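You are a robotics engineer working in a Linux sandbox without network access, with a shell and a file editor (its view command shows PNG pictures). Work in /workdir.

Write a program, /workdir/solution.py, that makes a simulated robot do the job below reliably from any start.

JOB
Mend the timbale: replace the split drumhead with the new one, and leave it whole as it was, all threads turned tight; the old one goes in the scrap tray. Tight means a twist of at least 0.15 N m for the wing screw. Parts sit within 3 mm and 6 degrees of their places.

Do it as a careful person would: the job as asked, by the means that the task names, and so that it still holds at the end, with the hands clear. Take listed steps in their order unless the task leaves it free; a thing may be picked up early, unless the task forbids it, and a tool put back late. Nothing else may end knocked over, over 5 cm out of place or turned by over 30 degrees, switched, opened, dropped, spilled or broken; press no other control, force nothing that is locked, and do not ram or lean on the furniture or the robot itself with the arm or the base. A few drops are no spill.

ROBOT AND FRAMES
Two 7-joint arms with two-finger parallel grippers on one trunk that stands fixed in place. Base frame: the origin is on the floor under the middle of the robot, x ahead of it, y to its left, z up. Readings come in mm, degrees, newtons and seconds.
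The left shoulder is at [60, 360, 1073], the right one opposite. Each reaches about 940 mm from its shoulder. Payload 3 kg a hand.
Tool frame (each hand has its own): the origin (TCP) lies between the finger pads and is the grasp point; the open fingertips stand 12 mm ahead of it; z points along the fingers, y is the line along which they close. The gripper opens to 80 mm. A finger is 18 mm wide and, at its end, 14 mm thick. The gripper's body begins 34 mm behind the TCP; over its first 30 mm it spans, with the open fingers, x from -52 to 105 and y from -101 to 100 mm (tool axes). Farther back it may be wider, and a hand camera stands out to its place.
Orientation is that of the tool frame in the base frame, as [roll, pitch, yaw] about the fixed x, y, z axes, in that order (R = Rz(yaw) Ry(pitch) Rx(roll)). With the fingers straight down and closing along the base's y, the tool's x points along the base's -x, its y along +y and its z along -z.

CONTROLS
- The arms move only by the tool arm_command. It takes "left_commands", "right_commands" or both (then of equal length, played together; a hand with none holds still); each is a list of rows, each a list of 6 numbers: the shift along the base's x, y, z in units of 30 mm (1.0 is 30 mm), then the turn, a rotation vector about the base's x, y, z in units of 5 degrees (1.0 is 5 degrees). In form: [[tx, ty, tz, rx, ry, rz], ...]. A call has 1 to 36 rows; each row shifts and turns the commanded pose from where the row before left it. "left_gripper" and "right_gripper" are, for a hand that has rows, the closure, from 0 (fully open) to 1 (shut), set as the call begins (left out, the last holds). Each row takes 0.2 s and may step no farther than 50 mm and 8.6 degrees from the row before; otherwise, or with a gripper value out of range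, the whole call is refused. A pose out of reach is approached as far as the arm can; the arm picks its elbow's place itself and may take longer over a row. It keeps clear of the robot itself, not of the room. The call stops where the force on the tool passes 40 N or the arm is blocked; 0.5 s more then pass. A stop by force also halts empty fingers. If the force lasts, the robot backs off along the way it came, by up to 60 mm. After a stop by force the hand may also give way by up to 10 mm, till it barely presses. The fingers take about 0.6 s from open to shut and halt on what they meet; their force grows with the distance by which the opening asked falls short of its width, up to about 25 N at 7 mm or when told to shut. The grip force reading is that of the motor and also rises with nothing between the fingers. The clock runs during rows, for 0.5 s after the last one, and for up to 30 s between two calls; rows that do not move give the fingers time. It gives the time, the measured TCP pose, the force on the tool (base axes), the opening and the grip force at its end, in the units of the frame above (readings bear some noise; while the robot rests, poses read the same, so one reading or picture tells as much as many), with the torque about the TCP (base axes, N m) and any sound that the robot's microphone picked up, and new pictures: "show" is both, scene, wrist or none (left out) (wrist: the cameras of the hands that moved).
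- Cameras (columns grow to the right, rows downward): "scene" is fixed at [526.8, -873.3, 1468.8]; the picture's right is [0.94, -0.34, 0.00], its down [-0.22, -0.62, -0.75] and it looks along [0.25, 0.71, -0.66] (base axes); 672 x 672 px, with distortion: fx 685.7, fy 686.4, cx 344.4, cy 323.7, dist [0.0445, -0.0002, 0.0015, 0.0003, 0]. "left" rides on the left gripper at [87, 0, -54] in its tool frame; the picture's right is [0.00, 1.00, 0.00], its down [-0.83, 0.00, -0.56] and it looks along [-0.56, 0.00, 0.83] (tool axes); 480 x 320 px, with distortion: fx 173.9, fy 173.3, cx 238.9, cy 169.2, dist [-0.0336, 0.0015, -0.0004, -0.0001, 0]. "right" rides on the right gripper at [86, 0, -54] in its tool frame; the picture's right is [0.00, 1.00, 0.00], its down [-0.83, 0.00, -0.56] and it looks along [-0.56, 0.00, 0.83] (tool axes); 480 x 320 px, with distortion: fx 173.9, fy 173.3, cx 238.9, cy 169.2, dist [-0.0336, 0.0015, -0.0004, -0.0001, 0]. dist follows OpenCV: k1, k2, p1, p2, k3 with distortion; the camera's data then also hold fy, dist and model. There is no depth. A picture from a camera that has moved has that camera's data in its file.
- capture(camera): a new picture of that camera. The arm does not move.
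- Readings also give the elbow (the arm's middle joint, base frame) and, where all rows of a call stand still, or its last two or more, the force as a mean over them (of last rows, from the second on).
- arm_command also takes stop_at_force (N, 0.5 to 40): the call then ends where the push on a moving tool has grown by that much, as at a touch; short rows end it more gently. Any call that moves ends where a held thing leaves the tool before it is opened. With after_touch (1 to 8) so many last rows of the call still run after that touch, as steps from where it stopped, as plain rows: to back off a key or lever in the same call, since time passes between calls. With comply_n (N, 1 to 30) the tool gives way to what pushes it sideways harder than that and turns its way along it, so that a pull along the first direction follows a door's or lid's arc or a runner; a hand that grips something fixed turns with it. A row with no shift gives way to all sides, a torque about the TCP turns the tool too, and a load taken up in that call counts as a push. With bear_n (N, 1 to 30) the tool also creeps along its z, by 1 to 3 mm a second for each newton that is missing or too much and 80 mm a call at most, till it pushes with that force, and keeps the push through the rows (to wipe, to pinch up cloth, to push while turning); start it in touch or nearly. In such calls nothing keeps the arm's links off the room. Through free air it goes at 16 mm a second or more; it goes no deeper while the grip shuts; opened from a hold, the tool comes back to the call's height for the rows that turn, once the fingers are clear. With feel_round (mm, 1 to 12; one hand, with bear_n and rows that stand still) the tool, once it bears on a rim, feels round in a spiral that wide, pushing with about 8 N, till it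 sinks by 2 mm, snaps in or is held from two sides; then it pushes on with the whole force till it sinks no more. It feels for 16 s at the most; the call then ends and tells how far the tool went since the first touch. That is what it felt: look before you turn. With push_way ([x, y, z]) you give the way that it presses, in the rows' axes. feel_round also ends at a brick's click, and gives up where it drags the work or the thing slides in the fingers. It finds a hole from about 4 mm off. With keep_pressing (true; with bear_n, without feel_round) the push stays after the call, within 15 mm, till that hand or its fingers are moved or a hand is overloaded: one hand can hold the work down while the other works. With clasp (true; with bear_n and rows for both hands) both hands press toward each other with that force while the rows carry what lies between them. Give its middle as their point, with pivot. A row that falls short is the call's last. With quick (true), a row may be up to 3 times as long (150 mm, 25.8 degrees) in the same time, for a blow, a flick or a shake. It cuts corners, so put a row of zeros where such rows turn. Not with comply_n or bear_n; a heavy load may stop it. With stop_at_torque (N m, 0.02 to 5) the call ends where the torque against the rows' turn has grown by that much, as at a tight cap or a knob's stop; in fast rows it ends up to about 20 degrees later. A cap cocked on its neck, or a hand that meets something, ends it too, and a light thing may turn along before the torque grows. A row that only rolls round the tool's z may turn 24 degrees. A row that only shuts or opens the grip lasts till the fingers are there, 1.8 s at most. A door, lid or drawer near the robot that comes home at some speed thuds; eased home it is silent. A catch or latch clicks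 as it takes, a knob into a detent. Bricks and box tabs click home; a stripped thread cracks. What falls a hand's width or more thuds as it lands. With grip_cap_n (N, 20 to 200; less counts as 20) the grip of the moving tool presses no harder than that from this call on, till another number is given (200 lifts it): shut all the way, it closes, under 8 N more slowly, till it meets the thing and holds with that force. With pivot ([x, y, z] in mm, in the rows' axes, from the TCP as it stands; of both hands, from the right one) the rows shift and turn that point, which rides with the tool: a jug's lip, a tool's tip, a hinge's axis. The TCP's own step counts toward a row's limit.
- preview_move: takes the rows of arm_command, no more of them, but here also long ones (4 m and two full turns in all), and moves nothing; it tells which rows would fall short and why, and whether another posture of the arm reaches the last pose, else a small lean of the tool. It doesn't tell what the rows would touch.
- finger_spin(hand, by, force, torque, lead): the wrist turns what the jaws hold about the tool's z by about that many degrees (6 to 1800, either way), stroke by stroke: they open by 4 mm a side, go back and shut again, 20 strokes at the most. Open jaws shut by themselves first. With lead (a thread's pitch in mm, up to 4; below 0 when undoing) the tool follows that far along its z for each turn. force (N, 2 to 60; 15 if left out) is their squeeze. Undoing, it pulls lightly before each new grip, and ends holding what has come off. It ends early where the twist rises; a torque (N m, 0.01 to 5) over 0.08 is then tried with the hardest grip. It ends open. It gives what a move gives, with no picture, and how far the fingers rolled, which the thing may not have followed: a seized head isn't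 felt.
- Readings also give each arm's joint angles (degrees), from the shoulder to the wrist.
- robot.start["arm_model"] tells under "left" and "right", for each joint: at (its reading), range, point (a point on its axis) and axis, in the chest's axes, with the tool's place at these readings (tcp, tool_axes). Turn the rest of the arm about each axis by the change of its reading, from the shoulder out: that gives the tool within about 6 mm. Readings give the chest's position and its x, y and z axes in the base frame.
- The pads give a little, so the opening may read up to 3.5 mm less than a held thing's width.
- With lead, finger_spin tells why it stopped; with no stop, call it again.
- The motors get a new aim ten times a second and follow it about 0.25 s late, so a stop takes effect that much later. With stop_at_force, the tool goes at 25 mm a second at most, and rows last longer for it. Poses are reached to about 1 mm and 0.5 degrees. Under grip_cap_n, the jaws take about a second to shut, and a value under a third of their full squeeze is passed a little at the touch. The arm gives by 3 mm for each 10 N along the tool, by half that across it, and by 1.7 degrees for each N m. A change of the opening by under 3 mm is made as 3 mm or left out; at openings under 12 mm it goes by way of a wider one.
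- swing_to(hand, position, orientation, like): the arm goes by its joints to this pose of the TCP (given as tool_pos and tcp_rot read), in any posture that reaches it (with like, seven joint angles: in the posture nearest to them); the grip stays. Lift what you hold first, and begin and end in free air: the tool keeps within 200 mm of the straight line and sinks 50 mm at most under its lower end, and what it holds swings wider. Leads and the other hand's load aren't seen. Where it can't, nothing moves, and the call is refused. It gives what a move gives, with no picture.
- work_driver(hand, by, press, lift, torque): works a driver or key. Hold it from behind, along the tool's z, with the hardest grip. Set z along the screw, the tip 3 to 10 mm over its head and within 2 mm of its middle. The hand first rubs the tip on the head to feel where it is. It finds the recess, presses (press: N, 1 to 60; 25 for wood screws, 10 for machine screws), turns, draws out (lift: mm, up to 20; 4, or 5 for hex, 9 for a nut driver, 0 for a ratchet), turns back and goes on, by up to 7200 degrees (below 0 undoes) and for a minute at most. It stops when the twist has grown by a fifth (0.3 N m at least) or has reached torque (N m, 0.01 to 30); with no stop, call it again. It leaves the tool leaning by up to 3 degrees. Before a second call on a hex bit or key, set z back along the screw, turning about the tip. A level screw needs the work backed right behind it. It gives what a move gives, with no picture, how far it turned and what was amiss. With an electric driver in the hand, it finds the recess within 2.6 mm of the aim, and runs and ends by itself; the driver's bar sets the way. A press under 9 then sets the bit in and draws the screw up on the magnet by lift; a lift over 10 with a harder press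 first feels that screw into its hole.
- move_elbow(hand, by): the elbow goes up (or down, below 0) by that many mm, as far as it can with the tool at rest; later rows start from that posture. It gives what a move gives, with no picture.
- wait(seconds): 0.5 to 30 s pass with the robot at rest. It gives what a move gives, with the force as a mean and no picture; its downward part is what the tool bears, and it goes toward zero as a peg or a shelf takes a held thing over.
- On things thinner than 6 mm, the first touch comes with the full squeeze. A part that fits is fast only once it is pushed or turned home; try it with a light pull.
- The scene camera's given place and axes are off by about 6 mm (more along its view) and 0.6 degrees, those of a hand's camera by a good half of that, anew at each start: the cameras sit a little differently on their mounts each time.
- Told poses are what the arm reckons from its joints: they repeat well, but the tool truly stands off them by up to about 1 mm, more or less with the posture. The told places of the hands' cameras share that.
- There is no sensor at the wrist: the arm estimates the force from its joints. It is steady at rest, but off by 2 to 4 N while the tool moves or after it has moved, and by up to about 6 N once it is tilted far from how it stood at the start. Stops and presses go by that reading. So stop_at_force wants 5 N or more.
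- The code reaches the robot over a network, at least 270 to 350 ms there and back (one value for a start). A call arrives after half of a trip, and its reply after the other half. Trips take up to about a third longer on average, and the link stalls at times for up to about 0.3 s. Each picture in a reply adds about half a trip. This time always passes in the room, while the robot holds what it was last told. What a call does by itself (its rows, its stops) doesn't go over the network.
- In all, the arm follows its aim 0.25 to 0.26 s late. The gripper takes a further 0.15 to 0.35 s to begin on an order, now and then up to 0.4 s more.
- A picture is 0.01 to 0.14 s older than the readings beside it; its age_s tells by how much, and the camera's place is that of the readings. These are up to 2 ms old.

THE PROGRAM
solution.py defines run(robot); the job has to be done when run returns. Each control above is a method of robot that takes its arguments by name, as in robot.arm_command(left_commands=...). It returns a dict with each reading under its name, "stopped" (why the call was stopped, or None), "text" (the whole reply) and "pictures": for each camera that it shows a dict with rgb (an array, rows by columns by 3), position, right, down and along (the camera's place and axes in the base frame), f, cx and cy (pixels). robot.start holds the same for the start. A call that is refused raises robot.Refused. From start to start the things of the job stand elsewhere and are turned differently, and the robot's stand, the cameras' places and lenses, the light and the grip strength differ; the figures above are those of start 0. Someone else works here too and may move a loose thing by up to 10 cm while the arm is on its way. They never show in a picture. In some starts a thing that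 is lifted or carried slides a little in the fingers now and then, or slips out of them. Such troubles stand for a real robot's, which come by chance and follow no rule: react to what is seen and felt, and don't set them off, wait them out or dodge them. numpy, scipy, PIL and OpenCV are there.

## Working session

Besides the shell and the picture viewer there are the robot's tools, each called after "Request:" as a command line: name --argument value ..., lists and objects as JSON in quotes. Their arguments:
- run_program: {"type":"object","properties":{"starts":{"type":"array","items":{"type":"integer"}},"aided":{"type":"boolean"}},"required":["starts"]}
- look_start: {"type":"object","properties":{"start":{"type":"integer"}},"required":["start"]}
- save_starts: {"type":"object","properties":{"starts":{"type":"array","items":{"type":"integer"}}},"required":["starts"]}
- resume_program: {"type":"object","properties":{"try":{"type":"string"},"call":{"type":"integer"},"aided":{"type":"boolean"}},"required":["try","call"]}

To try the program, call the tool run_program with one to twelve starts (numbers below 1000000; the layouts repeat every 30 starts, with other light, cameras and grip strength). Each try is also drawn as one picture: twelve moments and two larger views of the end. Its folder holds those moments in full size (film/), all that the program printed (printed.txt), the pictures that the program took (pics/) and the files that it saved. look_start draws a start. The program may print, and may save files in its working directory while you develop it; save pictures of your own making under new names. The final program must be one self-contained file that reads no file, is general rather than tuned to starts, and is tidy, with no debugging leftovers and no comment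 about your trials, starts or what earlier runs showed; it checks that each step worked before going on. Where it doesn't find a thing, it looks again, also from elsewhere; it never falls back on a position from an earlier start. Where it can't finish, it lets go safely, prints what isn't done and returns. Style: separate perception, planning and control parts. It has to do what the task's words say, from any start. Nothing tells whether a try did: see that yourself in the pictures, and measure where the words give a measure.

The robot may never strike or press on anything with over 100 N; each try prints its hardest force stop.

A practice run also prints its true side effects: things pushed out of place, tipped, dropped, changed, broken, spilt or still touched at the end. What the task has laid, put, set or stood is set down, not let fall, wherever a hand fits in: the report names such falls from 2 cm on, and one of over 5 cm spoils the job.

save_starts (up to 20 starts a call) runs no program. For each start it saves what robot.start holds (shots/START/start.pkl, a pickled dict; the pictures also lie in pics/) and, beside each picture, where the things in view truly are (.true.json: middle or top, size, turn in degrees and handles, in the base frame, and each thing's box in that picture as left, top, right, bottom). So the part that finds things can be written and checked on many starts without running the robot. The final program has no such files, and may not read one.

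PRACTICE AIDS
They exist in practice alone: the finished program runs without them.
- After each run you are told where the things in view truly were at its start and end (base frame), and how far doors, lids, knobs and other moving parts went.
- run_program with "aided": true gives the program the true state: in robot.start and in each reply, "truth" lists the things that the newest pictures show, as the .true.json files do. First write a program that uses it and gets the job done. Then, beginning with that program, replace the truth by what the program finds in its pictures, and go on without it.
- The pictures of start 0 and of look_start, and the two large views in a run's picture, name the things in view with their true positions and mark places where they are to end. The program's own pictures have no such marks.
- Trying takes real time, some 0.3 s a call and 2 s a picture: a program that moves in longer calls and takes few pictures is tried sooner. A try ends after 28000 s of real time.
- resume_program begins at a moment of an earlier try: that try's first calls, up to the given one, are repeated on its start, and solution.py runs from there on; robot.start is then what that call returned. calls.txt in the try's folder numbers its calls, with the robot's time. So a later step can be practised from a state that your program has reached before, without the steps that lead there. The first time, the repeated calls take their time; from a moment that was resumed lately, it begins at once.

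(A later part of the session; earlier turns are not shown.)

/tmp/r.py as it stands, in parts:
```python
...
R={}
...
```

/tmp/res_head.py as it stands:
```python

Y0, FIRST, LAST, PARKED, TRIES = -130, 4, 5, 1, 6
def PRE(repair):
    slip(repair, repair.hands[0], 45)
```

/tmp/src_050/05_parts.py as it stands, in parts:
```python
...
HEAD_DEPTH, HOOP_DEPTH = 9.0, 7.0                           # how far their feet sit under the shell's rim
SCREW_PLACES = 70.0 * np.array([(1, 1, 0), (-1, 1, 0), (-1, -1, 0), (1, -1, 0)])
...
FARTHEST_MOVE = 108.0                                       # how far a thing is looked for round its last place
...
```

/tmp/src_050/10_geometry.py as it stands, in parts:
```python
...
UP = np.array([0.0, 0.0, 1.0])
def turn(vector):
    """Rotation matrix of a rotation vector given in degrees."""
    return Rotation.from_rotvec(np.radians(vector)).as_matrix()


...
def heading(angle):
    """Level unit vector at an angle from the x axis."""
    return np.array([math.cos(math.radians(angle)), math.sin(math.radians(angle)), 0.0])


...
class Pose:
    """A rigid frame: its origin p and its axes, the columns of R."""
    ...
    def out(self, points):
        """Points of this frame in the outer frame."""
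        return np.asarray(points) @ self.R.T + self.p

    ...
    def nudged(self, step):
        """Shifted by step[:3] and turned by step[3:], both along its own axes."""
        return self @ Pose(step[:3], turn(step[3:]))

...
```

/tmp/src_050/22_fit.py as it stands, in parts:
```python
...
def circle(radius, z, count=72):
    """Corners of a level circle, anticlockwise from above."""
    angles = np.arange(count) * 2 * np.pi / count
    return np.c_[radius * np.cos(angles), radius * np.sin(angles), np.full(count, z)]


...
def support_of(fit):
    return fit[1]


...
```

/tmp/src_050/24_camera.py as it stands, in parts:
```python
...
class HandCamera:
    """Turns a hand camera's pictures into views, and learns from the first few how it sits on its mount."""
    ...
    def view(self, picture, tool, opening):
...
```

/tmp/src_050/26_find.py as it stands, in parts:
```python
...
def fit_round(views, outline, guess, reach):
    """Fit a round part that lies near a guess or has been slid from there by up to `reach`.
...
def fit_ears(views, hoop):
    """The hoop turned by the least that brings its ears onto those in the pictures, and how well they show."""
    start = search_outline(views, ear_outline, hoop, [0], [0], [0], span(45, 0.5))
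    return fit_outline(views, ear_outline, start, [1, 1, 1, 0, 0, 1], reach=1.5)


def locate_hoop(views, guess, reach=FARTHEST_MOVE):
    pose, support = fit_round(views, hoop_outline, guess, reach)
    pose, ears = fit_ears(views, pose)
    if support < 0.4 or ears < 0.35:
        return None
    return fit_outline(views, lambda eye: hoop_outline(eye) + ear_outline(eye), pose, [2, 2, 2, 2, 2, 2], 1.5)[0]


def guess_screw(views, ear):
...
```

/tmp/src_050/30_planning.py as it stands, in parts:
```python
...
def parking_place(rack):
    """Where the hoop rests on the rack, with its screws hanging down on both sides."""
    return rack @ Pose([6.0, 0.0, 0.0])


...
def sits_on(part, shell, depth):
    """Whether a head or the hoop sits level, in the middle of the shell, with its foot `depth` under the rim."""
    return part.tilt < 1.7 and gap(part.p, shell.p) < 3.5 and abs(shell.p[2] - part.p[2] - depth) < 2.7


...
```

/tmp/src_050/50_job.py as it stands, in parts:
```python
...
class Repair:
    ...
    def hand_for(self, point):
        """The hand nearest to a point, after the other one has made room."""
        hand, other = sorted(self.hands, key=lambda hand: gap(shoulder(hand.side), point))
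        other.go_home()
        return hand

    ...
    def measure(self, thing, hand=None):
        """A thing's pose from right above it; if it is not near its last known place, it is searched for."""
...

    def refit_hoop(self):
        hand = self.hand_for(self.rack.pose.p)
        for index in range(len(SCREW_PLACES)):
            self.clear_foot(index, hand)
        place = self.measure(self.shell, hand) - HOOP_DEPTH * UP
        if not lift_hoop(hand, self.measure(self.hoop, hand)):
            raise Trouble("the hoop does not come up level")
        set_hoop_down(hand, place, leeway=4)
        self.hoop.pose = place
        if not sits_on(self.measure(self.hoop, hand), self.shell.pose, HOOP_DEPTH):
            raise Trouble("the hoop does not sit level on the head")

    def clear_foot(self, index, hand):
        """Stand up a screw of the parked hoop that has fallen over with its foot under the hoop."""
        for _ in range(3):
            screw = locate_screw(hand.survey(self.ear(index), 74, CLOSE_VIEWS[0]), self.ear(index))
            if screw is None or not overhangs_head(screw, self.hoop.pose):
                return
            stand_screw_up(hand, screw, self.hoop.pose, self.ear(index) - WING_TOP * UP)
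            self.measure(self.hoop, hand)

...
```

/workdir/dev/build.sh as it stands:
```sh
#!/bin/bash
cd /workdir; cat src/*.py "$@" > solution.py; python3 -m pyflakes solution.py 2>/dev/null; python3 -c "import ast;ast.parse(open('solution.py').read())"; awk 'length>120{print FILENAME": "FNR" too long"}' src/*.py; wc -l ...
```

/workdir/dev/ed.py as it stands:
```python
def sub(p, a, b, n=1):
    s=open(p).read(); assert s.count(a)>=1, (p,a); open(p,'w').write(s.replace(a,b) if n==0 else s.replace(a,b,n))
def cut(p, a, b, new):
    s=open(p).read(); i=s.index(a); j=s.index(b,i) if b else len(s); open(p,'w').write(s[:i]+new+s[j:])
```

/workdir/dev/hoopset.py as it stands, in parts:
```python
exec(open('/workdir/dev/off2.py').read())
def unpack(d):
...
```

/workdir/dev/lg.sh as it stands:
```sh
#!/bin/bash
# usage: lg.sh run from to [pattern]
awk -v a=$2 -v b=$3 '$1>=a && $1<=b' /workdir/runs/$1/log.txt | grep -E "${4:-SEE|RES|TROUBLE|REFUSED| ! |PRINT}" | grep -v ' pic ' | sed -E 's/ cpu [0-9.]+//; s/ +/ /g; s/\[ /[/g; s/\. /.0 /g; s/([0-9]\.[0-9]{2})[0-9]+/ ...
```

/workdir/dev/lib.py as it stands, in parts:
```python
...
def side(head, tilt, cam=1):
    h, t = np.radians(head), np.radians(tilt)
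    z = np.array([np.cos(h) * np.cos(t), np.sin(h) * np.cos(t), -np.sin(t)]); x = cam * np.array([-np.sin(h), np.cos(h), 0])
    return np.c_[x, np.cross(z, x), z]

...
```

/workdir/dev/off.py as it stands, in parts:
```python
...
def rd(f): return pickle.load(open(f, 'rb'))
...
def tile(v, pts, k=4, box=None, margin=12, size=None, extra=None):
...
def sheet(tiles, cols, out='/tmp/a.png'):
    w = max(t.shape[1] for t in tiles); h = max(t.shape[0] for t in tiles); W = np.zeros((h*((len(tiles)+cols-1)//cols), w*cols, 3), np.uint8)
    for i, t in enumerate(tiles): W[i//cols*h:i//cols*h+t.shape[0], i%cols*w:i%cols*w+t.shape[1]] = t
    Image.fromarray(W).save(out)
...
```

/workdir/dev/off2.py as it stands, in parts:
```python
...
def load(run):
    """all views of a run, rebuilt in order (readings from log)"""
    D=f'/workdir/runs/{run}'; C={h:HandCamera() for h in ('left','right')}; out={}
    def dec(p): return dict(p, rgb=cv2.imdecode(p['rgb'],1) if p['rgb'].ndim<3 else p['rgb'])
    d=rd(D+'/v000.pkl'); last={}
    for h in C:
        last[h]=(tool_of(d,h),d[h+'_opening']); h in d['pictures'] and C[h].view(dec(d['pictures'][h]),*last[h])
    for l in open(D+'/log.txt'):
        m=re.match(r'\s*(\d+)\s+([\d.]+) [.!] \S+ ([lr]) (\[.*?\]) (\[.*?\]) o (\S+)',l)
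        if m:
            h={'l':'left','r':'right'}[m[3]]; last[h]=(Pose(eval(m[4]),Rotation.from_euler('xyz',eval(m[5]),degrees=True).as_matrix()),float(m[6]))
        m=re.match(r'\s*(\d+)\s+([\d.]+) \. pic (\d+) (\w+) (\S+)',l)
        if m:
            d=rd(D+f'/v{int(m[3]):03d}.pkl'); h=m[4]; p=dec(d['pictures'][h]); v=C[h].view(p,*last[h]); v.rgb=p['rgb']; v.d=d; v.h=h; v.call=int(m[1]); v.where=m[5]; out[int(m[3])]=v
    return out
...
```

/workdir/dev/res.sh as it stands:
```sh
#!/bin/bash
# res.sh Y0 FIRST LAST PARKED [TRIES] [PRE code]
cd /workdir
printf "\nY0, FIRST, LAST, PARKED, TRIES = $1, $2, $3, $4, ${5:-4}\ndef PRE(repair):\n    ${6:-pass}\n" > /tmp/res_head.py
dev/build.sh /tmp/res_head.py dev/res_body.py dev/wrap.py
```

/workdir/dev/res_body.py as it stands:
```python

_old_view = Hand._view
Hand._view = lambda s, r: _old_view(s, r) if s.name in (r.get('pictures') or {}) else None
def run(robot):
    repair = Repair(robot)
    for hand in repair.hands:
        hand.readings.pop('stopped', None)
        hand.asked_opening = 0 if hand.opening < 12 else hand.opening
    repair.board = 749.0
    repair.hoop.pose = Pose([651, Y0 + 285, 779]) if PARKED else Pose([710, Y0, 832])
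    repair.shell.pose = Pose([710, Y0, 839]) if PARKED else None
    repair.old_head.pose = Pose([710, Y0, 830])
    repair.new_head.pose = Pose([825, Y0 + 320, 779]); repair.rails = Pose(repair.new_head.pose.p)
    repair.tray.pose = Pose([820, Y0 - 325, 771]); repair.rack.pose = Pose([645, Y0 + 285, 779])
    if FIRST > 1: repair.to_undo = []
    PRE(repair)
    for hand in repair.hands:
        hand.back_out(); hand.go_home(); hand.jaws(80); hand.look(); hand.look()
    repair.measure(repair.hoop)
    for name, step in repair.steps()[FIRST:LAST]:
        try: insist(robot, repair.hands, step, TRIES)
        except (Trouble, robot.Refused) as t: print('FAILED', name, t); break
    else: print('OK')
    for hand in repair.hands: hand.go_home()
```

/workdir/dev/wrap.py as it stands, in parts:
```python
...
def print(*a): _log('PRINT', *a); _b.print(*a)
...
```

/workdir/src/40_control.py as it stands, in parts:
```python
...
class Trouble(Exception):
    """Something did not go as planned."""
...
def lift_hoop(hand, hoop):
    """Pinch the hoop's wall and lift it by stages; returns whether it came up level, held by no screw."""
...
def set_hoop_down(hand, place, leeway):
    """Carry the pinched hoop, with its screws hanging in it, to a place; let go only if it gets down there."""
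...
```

```bash
cd /workdir; W=170 dev/lg.sh 056_start140 0 100 'SEE|TROUBLE| ! |pick_head|pinch_head|push_head|seat_head|slip' | sed -E 's/ q \[[^]]*\]//; s/ DR.*//'
```

```text
 1 789.2 .0 PRE>slip>move l [823.3,264.1,878.1] [-95.2,0.2,-179.2] o 5.5 F [-0.6,-1.7,-0.8] Tz 0.24
 2 790.7 .0 PRE>slip l [822.5,278.8,876.9] [-94.8,0.1,-179.2] o 15.5 F [-0.3,-0.5,0.0] Tz 0.07
 3 792.0 .0 PRE>slip>jaws l [822.7,279.2,877.0] [-94.9,-0.4,-179.2] o 0.0 F [-0.5,-1.4,1.2] Tz 0.22
 4 793.7 .0 PRE>slip>move l [823.1,279.0,924.4] [-82.0,0.5,-179.1] o 0.0 F [-1.3,-2.4,-0.2] Tz 0.24
 19 817.7 SEE locate_hoop [650.5 153.4 778.6] yaw -1.0 tilt 0.8 
 25 833.8 SEE locate_shell [708.4 -131.6 839.0 ] yaw -0.5 tilt 0.0 
 31 849.0 SEE locate_head [820.8 172.7 780.5] yaw -0.0 tilt 1.7 
 32 853.3 .0 swing>rise>move l [825.3,189.5,1019.5] [179.7,-0.4,5.4] o 79.9 F [-0.2,-1.9,0.2] Tz -0.06
 33 857.6 .0 seat_new_head>pick_head>swing l [824.6,281.1,1019.8] [-121.8,0.0,177.8] o 79.9 F [-1.8,-1.8,1.3] Tz 0.12
 34 859.9 .0 seat_new_head>pick_head>advance l [825.4,281.2,855.2] [-121.8,0.2,177.7] o 79.9 F [-1.7,0.3,-0.3] Tz 0.24
 35 862.7 .0 pick_head>pinch_head>advance l [823.6,260.8,813.8] [-121.8,0.1,178.2] o 79.9 F [-1.2,-1.5,1.8] Tz 0.1
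 36 862.7 SEE locate_head [821.0 171.7 780.1] yaw -0.0 tilt 2.6 
 37 865.8 .0 pick_head>pinch_head>advance l [823.8,237.8,811.9] [-122.7,-0.3,177.9] o 79.9 F [-1.7,-1.3,2.6] Tz 0.19
 38 867.6 .0 pick_head>pinch_head>advance l [824.2,248.0,835.0] [-108.1,0.3,177.8] o 79.9 F [-0.6,-1.3,-0.8] Tz 0.08
 39 869.3 .0 pick_head>pinch_head>jaws l [824.1,247.7,834.6] [-108.1,0.3,177.8] o 5.9 F [-0.8,-1.8,-0.2] Tz 0.13
 40 871.6 .0 pick_head>carry>advance l [823.8,248.2,925.2] [-81.9,-0.3,177.9] o 5.9 F [-0.7,-1.9,-1.1] Tz 0.21
 41 873.0 .0 pick_head>carry>advance l [823.9,247.2,953.8] [-82.1,0.2,177.9] o 5.9 F [-1.3,-1.7,-1.3] Tz 0.13
 42 877.1 .0 bring_head>carry>advance l [735.7,-56.0,953.3] [-81.8,-0.1,160.0] o 5.9 F [-0.4,0.1,0.4] Tz 0.11
 43 878.6 .0 bring_head>carry>advance l [736.2,-54.2,925.6] [-82.0,0.0,160.0] o 5.9 F [0.3,-1.7,0.6] Tz 0.04
 44 880.9 .0 bring_head>carry>advance l [736.9,-53.9,870.5] [-103.8,-0.1,160.0] o 5.9 F [-1.5,-1.2,1.5] Tz 0.12
 45 882.6 .0 seat_new_head>seat_head>advance l [738.9,-47.4,869.8] [-104.1,-0.1,160.0] o 5.9 F [-1.7,-2.6,2.1] Tz 0.16
 46 884.2 .0 seat_new_head>seat_head>jaws l [738.9,-47.2,869.5] [-104.1,-0.1,160.1] o 79.9 F [-1.3,-1.4,2.2] Tz 0.23
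 47 885.8 .0 seat_new_head>seat_head>move l [744.4,-33.1,868.1] [-104.1,-0.1,160.1] o 79.9 F [-0.7,-1.1,0.8] Tz -0.19
 48 887.9 .0 seat_new_head>seat_head>move l [749.2,-18.7,930.4] [-104.1,-0.1,159.7] o 79.9 F [-0.3,-1.8,-0.3] Tz 0.06
 56 904.8 SEE locate_shell [708.3 -131.6 839.0 ] yaw -0.5 tilt 0.0 
 62 921.1 SEE locate_head [707.1 -130.5 833.6] yaw -0.5 tilt 2.2 
 63 925.1 .0 swing>rise>move l [708.3,-131.4,1021.1] [174.7,-5.8,5.4] o 79.9 F [0.1,-0.6,0.0] Tz 0.17
 64 928.8 .0 seat_new_head>pick_head>swing l [738.7,-11.8,1019.9] [-105.2,-0.1,164.8] o 79.9 F [-0.4,-1.3,1.2] Tz 0.04
 65 930.6 .0 seat_new_head>pick_head>advance l [738.8,-11.7,913.6] [-104.9,0.1,165.0] o 79.9 F [-1.2,-1.8,1.7] Tz 0.13
 66 933.5 .0 pick_head>pinch_head>advance l [733.4,-31.1,873.3] [-104.9,0.1,165.0] o 79.9 F [-2.7,-0.2,1.2] Tz 0.31
 67 933.5 SEE locate_head [706.9 -131.6 833.3] yaw -0.5 tilt 2.8 
 68 936.4 .0 pick_head>pinch_head>advance l [728.5,-53.7,871.7] [-105.0,0.1,165.0] o 79.9 F [-0.6,0.9,0.6] Tz 0.12
 69 937.8 .0 pick_head>pinch_head>advance l [727.7,-52.8,883.5] [-105.0,0.0,165.1] o 79.9 F [-0.4,-0.8,1.3] Tz -0.02
 70 939.7 .0 pick_head>pinch_head>jaws l [727.6,-52.9,883.9] [-105.0,-0.4,165.1] o 5.9 F [-0.4,-0.8,0.9] Tz 0.13
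 71 941.7 .0 pick_head>carry>advance l [727.6,-52.8,923.7] [-82.1,0.2,165.0] o 5.9 F [-1.3,-0.4,-0.8] Tz -0.03
 72 943.1 .0 pick_head>carry>advance l [727.1,-52.6,954.7] [-81.8,-0.2,165.0] o 5.9 F [-1.2,-0.7,-2.3] Tz -0.01
 73 944.5 .0 bring_head>carry>advance l [736.7,-54.6,954.5] [-82.0,0.3,160.4] o 5.9 F [-1.6,0.8,-0.2] Tz 0.15
 74 946.1 .0 bring_head>carry>advance l [736.2,-53.8,925.1] [-82.1,-0.2,159.9] o 5.9 F [-0.3,-1.6,1.6] Tz 0.08
 75 948.4 .0 bring_head>carry>advance l [736.7,-54.7,870.0] [-103.9,-0.2,160.0] o 5.9 F [-0.4,-1.8,2.4] Tz 0.03
 76 950.0 .0 seat_new_head>seat_head>advance l [738.8,-48.0,869.9] [-103.9,0.3,160.1] o 5.9 F [-2.0,-2.5,-0.1] Tz 0.21
 77 951.7 .0 seat_new_head>seat_head>jaws l [739.0,-47.5,870.0] [-104.2,0.2,159.7] o 79.9 F [-0.3,-2.0,0.4] Tz -0.06
 78 953.4 .0 seat_new_head>seat_head>move l [744.4,-32.0,867.7] [-104.2,0.2,160.3] o 79.9 F [-1.8,-2.5,0.6] Tz 0.11
 79 955.5 .0 seat_new_head>seat_head>move l [749.0,-20.0,929.8] [-103.8,0.0,160.1] o 79.9 F [-1.2,-1.7,-0.4] Tz 0.13
 87 972.8 SEE locate_shell [707.9 -130.5 839.0 ] yaw -0.6 tilt 0.0 
 93 987.7 SEE locate_head [708.8 -131.7 830.2] yaw -0.5 tilt 0.5 
```

View /workdir/runs/056_start140/film.png

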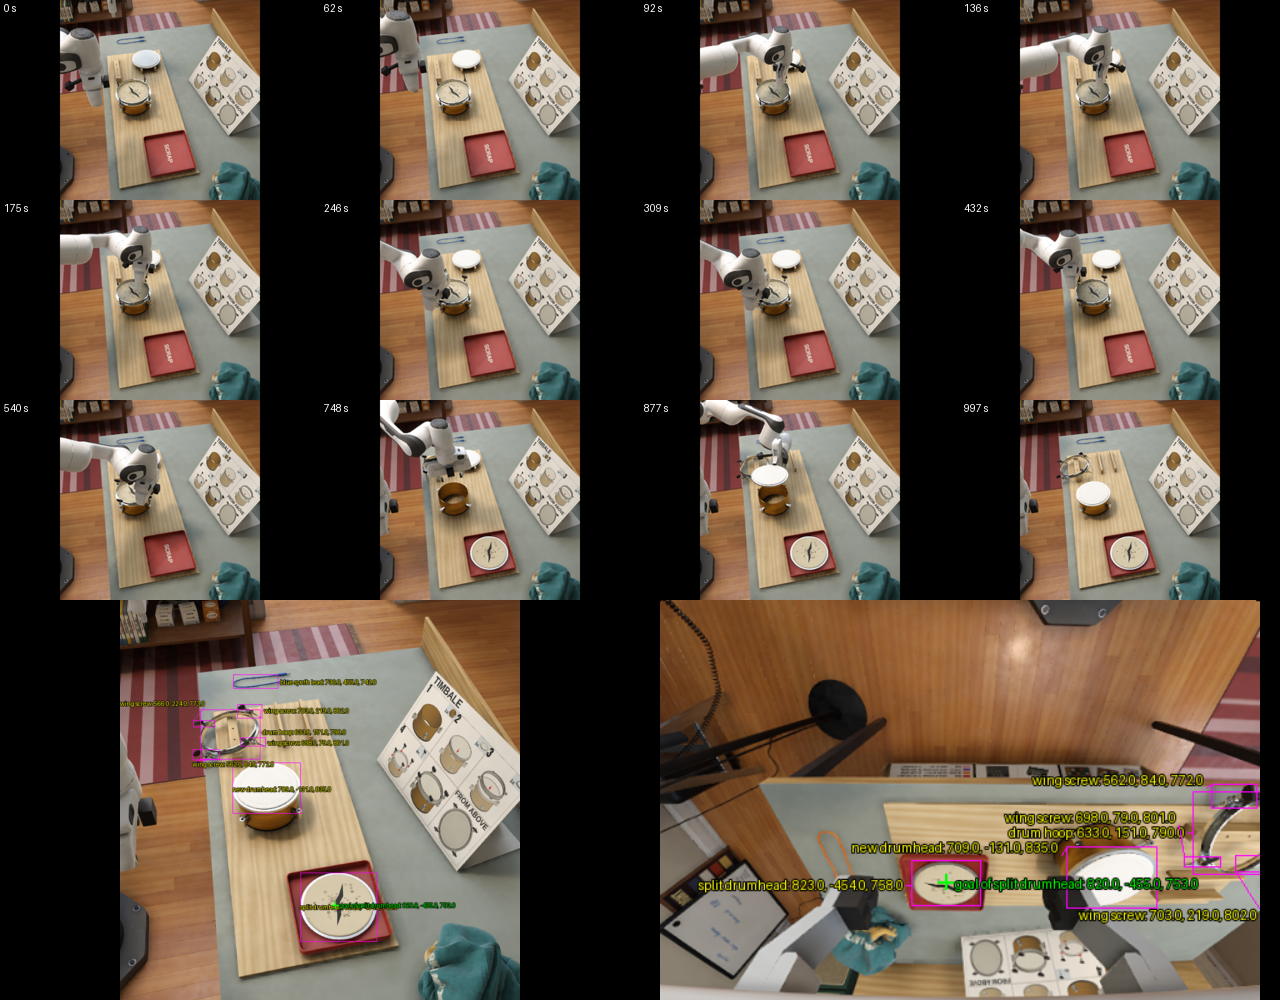

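```bash
cd /workdir; python3 - <<'E'
exec(open('/workdir/dev/off2.py').read())
import re
D='/workdir/runs/056_start140'
C=HandCamera(); last=None; T=[]
for l in open(D+'/log.txt'):
    m=re.match(r'\s*(\d+)\s+([\d.]+) [.!] \S+ l (\[.*?\]) (\[.*?\]) o (\S+)',l)
    if m: last=(Pose(eval(m[3]),Rotation.from_euler('xyz',eval(m[4]),degrees=True).as_matrix()),float(m[5]))
    m=re.match(r'\s*(\d+)\s+([\d.]+) \. pic (\d+) left (\S+)',l)
    if m:
        d=rd(D+f'/v{int(m[3]):03d}.pkl'); p=d['pictures']['left']; p=dict(p,rgb=cv2.imdecode(p['rgb'],1)); v=C.view(p,*last); v.rgb=p['rgb']
        if int(m[1]) in (23,29,31,36,54,60,67,85,91):
            pts=np.vstack([circle(81,21)+[650.5,153.4,778.6]])
            t=tile(v,pts,k=1,box=(0,0,480,320)); cv2.putText(t,m[1],(5,20),0,.7,(255,0,0),2); T.append(t)
sheet(T,3)
E
```

```text
(no output)
```

View /tmp/a.png

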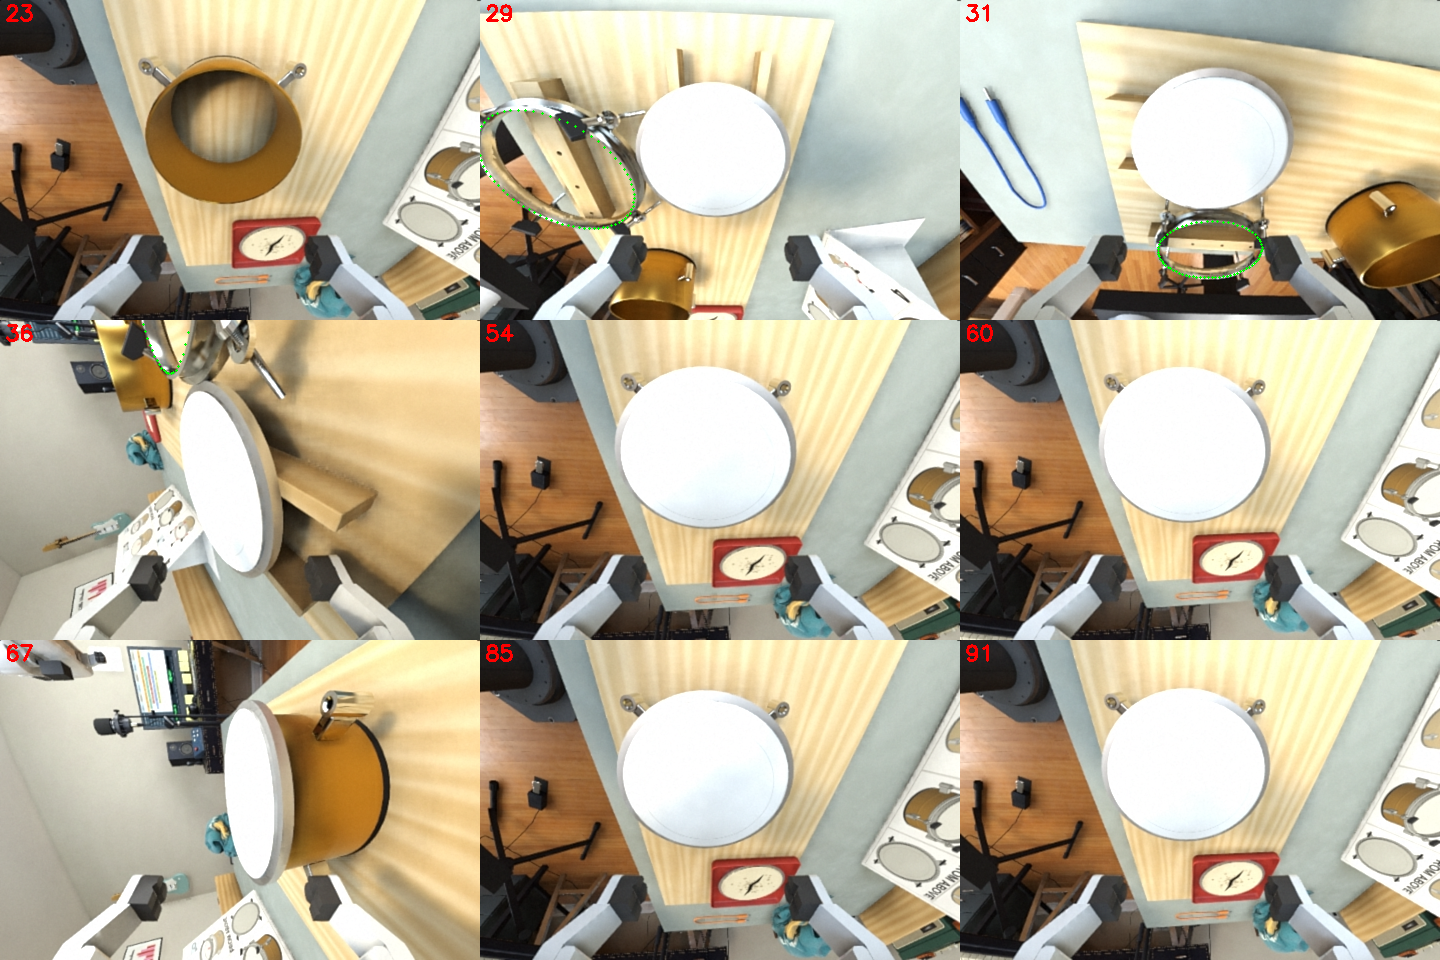

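```bash
cd /workdir; W=170 dev/lg.sh 056_start140 4 31 '.' | sed -E 's/ q \[[^]]*\]//; s/ DR.*//'; python3 - <<'E'
exec(open('/workdir/dev/off2.py').read())
import re
D='/workdir/runs/056_start140'
C=HandCamera(); last=None; T=[]
for l in open(D+'/log.txt'):
    m=re.match(r'\s*(\d+)\s+([\d.]+) [.!] \S+ l (\[.*?\]) (\[.*?\]) o (\S+)',l)
    if m: last=(Pose(eval(m[3]),Rotation.from_euler('xyz',eval(m[4]),degrees=True).as_matrix()),float(m[5]))
    m=re.match(r'\s*(\d+)\s+([\d.]+) \. pic (\d+) left (\S+)',l)
    if m:
        d=rd(D+f'/v{int(m[3]):03d}.pkl'); p=d['pictures']['left']; p=dict(p,rgb=cv2.imdecode(p['rgb'],1)); v=C.view(p,*last); v.rgb=p['rgb']
        if int(m[1]) in (15,17,19,21,25,27):
            pts=np.vstack([circle(81,21)+[650.5,153.4,778.6]])
            t=tile(v,pts,k=1,box=(0,0,480,320)); cv2.putText(t,m[1],(5,20),0,.7,(255,0,0),2); T.append(t)
sheet(T,3)
E
```

```text
 4 793.7 .0 PRE>slip>move l [823.1,279.0,924.4] [-82.0,0.5,-179.1] o 0.0 F [-1.3,-2.4,-0.2] Tz 0.24
 5 795.2 .0 back_out>jaws l [823.3,279.0,924.4] [-82.0,0.5,-179.1] o 35.9 F [-0.9,-1.1,0.0] Tz 0.1
 6 797.0 .0 back_out>rise>move l [822.8,279.1,1019.6] [-82.1,0.5,-179.0] o 35.9 F [-2.2,-2.7,-0.9] Tz 0.36
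 7 800.6 .0 go_home>swing l [450.5,420.3,1049.7] [180.0,0.0,180.0] o 35.9 F [0.8,-1.8,0.3] Tz -0.1
 8 802.5 .0 jaws l [450.2,420.1,1049.8] [180.0,-0.1,180.0] o 79.9 F [0.9,-1.4,1.4] Tz -0.05
 11 805.3 .0 jaws r [450.0,-420.0,1050.4] [-179.7,0.1,-179.9] o 79.5 F [0.2,-0.2,-0.1] Tz -0.17
 14 809.8 .0 measure>survey>move l [650.9,154.7,890.9] [179.9,-0.2,180.0] o 79.9 F [0.3,-1.0,2.1] Tz -0.18
 16 813.9 .0 measure>survey>move l [651.1,155.1,890.7] [-179.9,0.5,91.8] o 79.9 F [0.3,0.2,0.8] Tz -0.07
 18 817.7 .0 measure>survey>move l [650.4,154.7,890.9] [179.8,-0.1,5.1] o 79.9 F [0.8,-1.1,0.9] Tz 0.08
 19 817.7 SEE locate_hoop [650.5 153.4 778.6] yaw -1.0 tilt 0.8 
 20 826.2 .0 measure>survey>move l [709.5,-129.4,943.1] [-176.5,4.1,-179.5] o 79.9 F [0.8,0.1,0.8] Tz 0.03
 22 830.1 .0 measure>survey>move l [710.8,-129.6,944.8] [175.7,3.3,91.3] o 79.9 F [1.0,-1.3,0.6] Tz 0.08
 24 833.8 .0 measure>survey>move l [710.0,-129.9,944.1] [176.6,-3.7,5.5] o 79.9 F [0.0,-1.1,1.7] Tz -0.07
 25 833.8 SEE locate_shell [708.4 -131.6 839.0 ] yaw -0.5 tilt 0.0 
 26 841.6 .0 measure>survey>move l [823.2,189.7,904.0] [179.8,-0.3,-179.7] o 79.9 F [-0.3,-1.7,1.3] Tz -0.09
 28 845.4 .0 measure>survey>move l [824.9,190.0,903.6] [179.9,0.0,91.3] o 79.9 F [-0.5,-0.4,-0.8] Tz -0.02
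 30 849.0 .0 measure>survey>move l [825.3,189.9,903.9] [-180.0,0.2,5.2] o 79.9 F [0.5,0.3,1.2] Tz -0.12
 31 849.0 SEE locate_head [820.8 172.7 780.5] yaw -0.0 tilt 1.7 
```

View /tmp/a.png

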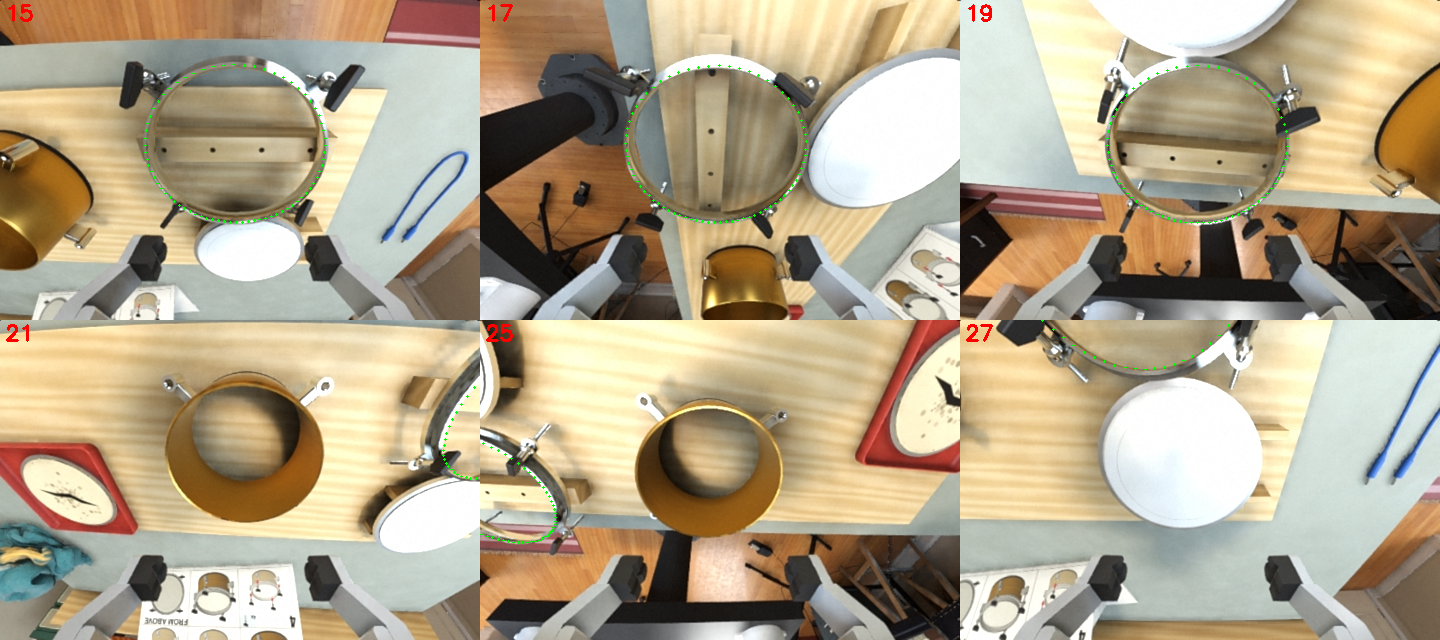

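```bash
cd /workdir; tail -3 runs/056_start140/calls.txt; dev/res.sh -130 5 6 1 6
```

```text
368 988.1 s capture
369 992.5 s arm_command
370 996.5 s swing_to
1582 solution.py
```

Request:
resume_program --try "056_start140" --call 370

```text
start 140: the program ran to its end; ended at 1501 s after 196 calls; force stops 0; side effects: none; picture: runs/057_start140/film.png
truly, at the start (base frame, mm): new drumhead middle [825.0, 190.0, 784.0], turned -90.0 degrees; drum hoop middle [710.0, -130.0, 843.0], turned -90.0 degrees; wing screw middle [780.0, -200.0, 834.0], turned -90.0 degrees; wing screw middle [780.0, -60.0, 834.0], turned -90.0 degrees; wing screw middle [640.0, -60.0, 835.0], turned -90.0 degrees; wing screw middle [640.0, -200.0, 835.0], turned -90.0 degrees; split drumhead middle [710.0, -130.0, 836.0], turned -90.0 degrees; scrap tray top [820.0, -455.0, 753.0], turned -90.0 degrees; timbale shell middle [710.0, -130.0, 794.0], turned -90.0 degrees; drum board middle [760.0, -130.0, 759.0], turned -90.0 degrees; scrap tray middle [820.0, -455.0, 760.0], turned -90.0 degrees
truly, at the end (base frame, mm): new drumhead middle [709.0, -131.0, 835.0], turned -124.0 degrees; drum hoop middle [633.0, 151.0, 790.0], turned -92.0 degrees; wing screw middle [698.0, 79.0, 801.0], turned 114.0 degrees; wing screw middle [703.0, 219.0, 802.0], turned -45.0 degrees; wing screw middle [566.0, 224.0, 773.0], turned -24.0 degrees; wing screw middle [562.0, 84.0, 772.0], turned -26.0 degrees; split drumhead middle [823.0, -454.0, 758.0], turned -135.0 degrees; scrap tray top [820.0, -455.0, 753.0], turned -90.0 degrees; blue synth lead middle [736.0, 455.0, 742.0]
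FAILED put the hoop back on the fingers do not hold a leaning screw
```

```bash
cd /workdir; W=190 dev/lg.sh 057_start140 0 100 'SEE|TROUBLE| ! |stand_screw' | sed -E 's/ q \[[^]]*\]//; s/ DR.*//'; python3 - <<'E'
import pickle,cv2,numpy as np
from PIL import Image
def im(n):
    d=pickle.load(open(f'/workdir/runs/057_start140/v{n:03d}.pkl','rb'))
    p=list(d['pictures'].values())[0]
    return cv2.imdecode(p['rgb'],cv2.IMREAD_COLOR)
T=[im(n) for n in range(5,14)]
W=np.vstack([np.hstack(T[i:i+3]) for i in range(0,9,3)])
Image.fromarray(W).save('/tmp/a.png')
E
```

```text
 12 1013.0 SEE locate_hoop None 
 18 1028.0 SEE find_hoop [639.6 150.2 781.0 ] yaw -3.3 tilt 5.9 
 25 1054.7 SEE locate_hoop None 
 31 1069.0 SEE find_hoop [636.8 151.9 787.4] yaw -4.4 tilt 4.5 
 38 1092.8 SEE locate_hoop None 
 44 1107.8 SEE find_hoop [637.4 150.7 779.1] yaw -6.6 tilt 4.3 
 51 1137.0 SEE locate_hoop [634.9 150.5 778.8] yaw -2.6 tilt 9.9 
 57 1156.3 SEE locate_screw [702.7 217.8 801.3] yaw 132.9 tilt 52.1 
 63 1172.0 SEE locate_screw [566.6 223.2 772.0 ] yaw 155.2 tilt 49.2 
 69 1187.9 SEE locate_screw [561.5 83.7 771.0 ] yaw -26.6 tilt 54.1 
 70 1194.4 .0 clear_foot>stand_screw_up>move l [538.1,81.7,862.9] [-179.7,12.1,-172.8] o 55.9 F [2.8,-1.7,0.3] Tz -0.01
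 71 1197.1 .0 clear_foot>stand_screw_up>advance l [538.5,81.4,818.7] [-179.8,12.1,-173.0] o 55.9 F [1.3,-0.9,3.3] Tz 0.04
 72 1198.8 .0 clear_foot>stand_screw_up>jaws l [538.2,80.7,818.7] [179.8,12.2,-173.2] o 0.0 F [0.5,-1.4,2.7] Tz 0.02
 72 1198.8 TROUBLE the fingers do not hold a leaning screw refit_hoop>clear_foot>stand_screw_up>_trouble
 81 1215.6 SEE locate_screw [702.7 218.2 800.9] yaw 133.2 tilt 52.2 
 87 1231.2 SEE locate_screw [567.0 223.5 772.3] yaw 155.3 tilt 49.5 
 93 1246.8 SEE locate_screw [561.5 83.7 771.4] yaw -26.6 tilt 54.7 
 94 1253.0 .0 clear_foot>stand_screw_up>move l [539.5,80.8,862.7] [-179.5,12.0,-172.5] o 55.9 F [1.1,-1.5,1.0] Tz 0.05
 95 1255.6 .0 clear_foot>stand_screw_up>advance l [538.9,80.8,818.8] [179.9,12.1,-172.9] o 55.9 F [0.5,-2.4,2.7] Tz 0.05
 96 1257.3 .0 clear_foot>stand_screw_up>jaws l [538.7,80.6,818.9] [179.9,12.1,-173.3] o 0.0 F [0.3,-1.8,2.2] Tz 0.01
 96 1257.3 TROUBLE the fingers do not hold a leaning screw refit_hoop>clear_foot>stand_screw_up>_trouble
```

View /tmp/a.png

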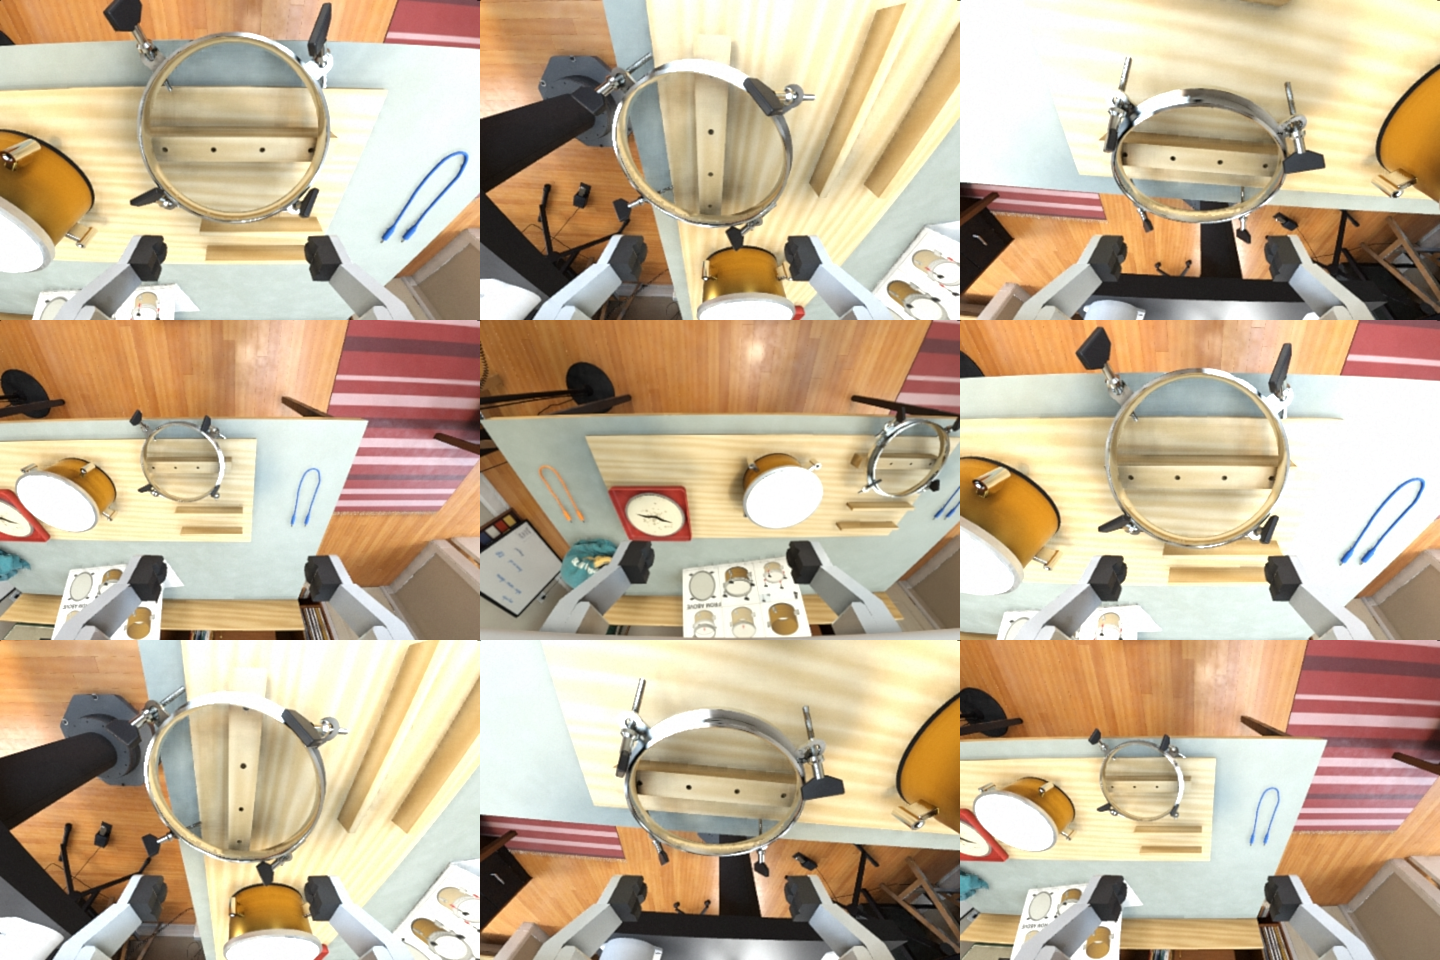

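```bash
cd /workdir; cat > /tmp/t1.py <<'E'
exec(open('/workdir/dev/off2.py').read())
def load2(run):
    D=f'/workdir/runs/{run}'; C={h:HandCamera() for h in ('left','right')}; last={}; out={}
    for l in open(D+'/log.txt'):
        m=re.match(r'\s*(\d+)\s+([\d.]+) [.!] \S+ ([lr]) (\[.*?\]) (\[.*?\]) o (\S+)',l)
        if m: last[m[3]]=(Pose(eval(m[4]),Rotation.from_euler('xyz',eval(m[5]),degrees=True).as_matrix()),float(m[6]))
        m=re.match(r'\s*(\d+)\s+([\d.]+) \. pic (\d+) (\w+) (\S+)',l)
        if m and m[4][0] in last:
            d=rd(D+f'/v{int(m[3]):03d}.pkl'); p=d['pictures'][m[4]]; p=dict(p,rgb=cv2.imdecode(p['rgb'],1)); v=C[m[4]].view(p,*last[m[4][0]]); v.rgb=p['rgb']; v.call=int(m[1]); out[int(m[3])]=v
    return out
if __name__=='__main__':
  for run,sets in (('057_start140',[(5,6,7),(10,11,12)]),('056_start140',[(5,6,7)])):
    V=load2(run)
    for s in sets:
        views=[V[k] for k in s]; print(run,s)
        for tip in ((0,0),(10,0),(-10,0),(0,10),(0,-10)):
            t0=time.process_time()
            pose,support=fit_round(views,hoop_outline,Pose([651,155,779]).nudged([0,0,0,*tip,0]),108)
            pose,ears=fit_ears(views,pose)
            print(tip,pose.p,pose.R[:,2],f'tilt {pose.tilt:.1f} support {support:.2f} ears {ears:.2f} cpu {time.process_time()-t0:.1f}')
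E
python3 /tmp/t1.py
```

```text
057_start140 (5, 6, 7)
(0, 0) [643.09 149.62 777.9 ] [-0.05  0.01  1.  ] tilt 2.7 support 0.46 ears 0.28 cpu 3.5
(10, 0) [639.6  150.04 773.59] [-0.02 -0.12  0.99] tilt 7.3 support 0.44 ears 0.27 cpu 3.2
(-10, 0) [644.26 157.9  777.58] [-0.05  0.16  0.99] tilt 9.5 support 0.43 ears 0.29 cpu 3.1
(0, 10) [660.4  149.19 776.71] [ 0.15 -0.01  0.99] tilt 8.8 support 0.38 ears 0.24 cpu 3.3
(0, -10) [635.58 150.55 778.12] [-0.18 -0.02  0.98] tilt 10.3 support 0.60 ears 0.41 cpu 3.3
057_start140 (10, 11, 12)
(0, 0) [639.36 150.09 775.84] [-0.05  0.02  1.  ] tilt 3.0 support 0.49 ears 0.34 cpu 3.2
(10, 0) [639.41 149.01 773.82] [-0.02 -0.14  0.99] tilt 7.9 support 0.44 ears 0.32 cpu 3.4
(-10, 0) [641.08 152.79 771.58] [-0.01  0.16  0.99] tilt 8.9 support 0.45 ears 0.33 cpu 3.6
(0, 10) [657.07 149.65 776.31] [ 0.18 -0.01  0.98] tilt 10.3 support 0.40 ears 0.22 cpu 3.7
(0, -10) [635.15 149.85 777.6 ] [-0.17 -0.02  0.99] tilt 9.7 support 0.60 ears 0.46 cpu 3.4
056_start140 (5, 6, 7)
(0, 0) [650.41 153.18 778.97] [ 0.01 -0.01  1.  ] tilt 1.0 support 0.59 ears 0.48 cpu 3.3
(10, 0) [650.71 154.18 778.18] [-0.01 -0.09  1.  ] tilt 4.9 support 0.49 ears 0.35 cpu 3.6
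(-10, 0) [650.57 153.75 777.63] [0.02 0.04 1.  ] tilt 2.7 support 0.52 ears 0.37 cpu 3.7
(0, 10) [649.98 152.76 776.25] [ 0.08 -0.01  1.  ] tilt 4.8 support 0.52 ears 0.34 cpu 3.8
(0, -10) [650.92 153.25 778.12] [-0.15 -0.01  0.99] tilt 8.8 support 0.46 ears 0.29 cpu 3.8
```

```bash
cd /workdir; python3 - <<'E'
exec(open('/workdir/dev/ed.py').read())
sub('src/26_find.py','''def locate_hoop(views, guess, reach=FARTHEST_MOVE):
    pose, support = fit_round(views, hoop_outline, guess, reach)
''','''def locate_hoop(views, guess, reach=FARTHEST_MOVE):
    """The hoop's pose; where its outline fits poorly, it is also tried tipped to each side."""
    fits = [fit_round(views, hoop_outline, guess, reach)]
    if support_of(fits[0]) < 0.53:
        tipped = [fits[0][0] @ Pose(np.zeros(3), turn(8 * heading(axis))) for axis in range(0, 360, 90)]
        fits += [fit_round(views, hoop_outline, start, 15) for start in tipped]
    pose, support = max(fits, key=support_of)
''')
E
cat > /tmp/t2.py <<'E'
import sys
__name__='x'; exec(open('/tmp/t1.py').read())
for run in sys.argv[1:]:
    V=load2(run); byc={v.call:k for k,v in V.items()}; n=0
    for l in open(f'/workdir/runs/{run}/log.txt'):
        m=re.match(r'\s*(\d+)\s+[\d.]+ SEE locate_hoop (?:\[(.*?)\] yaw (\S+) tilt (\S+)|None)',l)
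        if m and n<5:
            n+=1; k=byc[int(m[1])]; views=[V[k-2],V[k-1],V[k]]
            p=np.array(m[2].split(),float) if m[2] else np.array([651,155,779.])
            g=Pose(np.r_[views[1].tool.p[:2],views[1].tool.p[2]-112])
            s=fit_round(views,hoop_outline,g,108)[1]
            if s<0.53:
                r=locate_hoop(views,g); print(run,m[1],f'{s:.2f}',None if r is None else (r.p-p,round(r.tilt,1)),m[4],flush=True)
            else: print(f'{s:.2f}',end=' ',flush=True)
E
(python3 /tmp/t2.py 057_start140 050_start13{0,1,2,3,4} > /tmp/o1 2>&1 &  python3 /tmp/t2.py 050_start13{5,6,7,8,9} 050_start141 > /tmp/o2 2>&1; wait); cat /tmp/o1 /tmp/o2
```

```text
057_start140 12 0.46 (array([-15.55,  -4.14,  -0.39]), 10.9) None
057_start140 25 0.49 (array([-16.09,  -4.51,   0.27]), 10.5) None
057_start140 38 0.50 (array([-16.27,  -4.18,  -0.26]), 12.5) None
057_start140 51 0.48 (array([-0.5 ,  0.15,  0.49]), 12.2) 9.9
0.58 0.64 0.65 0.65 0.64 050_start131 13 0.52 (array([-0.14, -0.03, -0.09]), 0.4) 0.4
0.61 0.65 0.66 0.63 0.67 0.64 0.60 0.61 0.63 0.65 0.53 0.55 050_start133 340 0.53 (array([-0.24, -0.08,  0.71]), 0.6) 0.2
0.53 0.67 0.65 0.64 0.65 0.63 0.61 0.62 0.64 0.66 0.65 0.62 050_start136 192 0.51 (array([ 0.13, -0.07, -0.09]), 1.1) 1.1
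0.59 0.60 0.58 0.59 0.60 0.58 0.60 0.61 050_start138 13 0.53 (array([ 0.07, -0.04,  0.02]), 0.5) 0.5
0.66 0.74 0.74 0.68 0.66 0.67 0.71 0.70 0.65 0.59 0.64 0.71 0.68 0.64 
```

```bash
cd /workdir; python3 - <<'E'
exec(open('/workdir/dev/ed.py').read())
cut('src/50_job.py','    def refit_hoop(self):','    def clear_foot(','''    def refit_hoop(self):
        """A hoop that has tipped over is first parked level again, so that its screws can be stood up."""
        hand = self.hand_for(self.rack.pose.p)
        if self.measure(self.hoop, hand).tilt > 4:
            self.move_hoop(hand, parking_place(self.rack.pose), leeway=6)
        for index in range(len(SCREW_PLACES)):
            self.clear_foot(index, hand)
        seat = self.measure(self.shell, hand) - HOOP_DEPTH * UP
        if not sits_on(self.move_hoop(hand, seat, leeway=4), self.shell.pose, HOOP_DEPTH):
            raise Trouble("the hoop does not sit level on the head")

    def move_hoop(self, hand, place, leeway):
        if not lift_hoop(hand, self.measure(self.hoop, hand)):
            raise Trouble("the hoop does not come up level")
        set_hoop_down(hand, place, leeway)
        self.hoop.pose = place
        return self.measure(self.hoop, hand)

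''')
E
dev/res.sh -130 5 8 1 6
```

```text
1593 solution.py
```

Request:
resume_program --try "056_start140" --call 370

```text
start 140: the program ran to its end; ended at 3008 s after 840 calls; force stops 1, the hardest at 40 N; side effects: none; picture: runs/058_start140/film.png
truly, at the start (base frame, mm): new drumhead middle [825.0, 190.0, 784.0], turned -90.0 degrees; drum hoop middle [710.0, -130.0, 843.0], turned -90.0 degrees; wing screw middle [780.0, -200.0, 834.0], turned -90.0 degrees; wing screw middle [780.0, -60.0, 834.0], turned -90.0 degrees; wing screw middle [640.0, -60.0, 835.0], turned -90.0 degrees; wing screw middle [640.0, -200.0, 835.0], turned -90.0 degrees; split drumhead middle [710.0, -130.0, 836.0], turned -90.0 degrees; scrap tray top [820.0, -455.0, 753.0], turned -90.0 degrees; timbale shell middle [710.0, -130.0, 794.0], turned -90.0 degrees; drum board middle [760.0, -130.0, 759.0], turned -90.0 degrees; scrap tray middle [820.0, -455.0, 760.0], turned -90.0 degrees
truly, at the end (base frame, mm): new drumhead middle [702.0, -142.0, 835.0], turned -121.0 degrees; drum hoop middle [701.0, -141.0, 843.0], turned -87.0 degrees; wing screw middle [774.0, -207.0, 834.0], turned 75.0 degrees; wing screw middle [767.0, -68.0, 834.0], turned -161.0 degrees; wing screw middle [627.0, -75.0, 834.0], turned 138.0 degrees; wing screw middle [634.0, -214.0, 834.0], turned 142.0 degrees; split drumhead middle [823.0, -455.0, 758.0], turned -135.0 degrees; scrap tray top [820.0, -456.0, 753.0], turned -90.0 degrees; blue synth lead middle [736.0, 455.0, 742.0]
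OK
```

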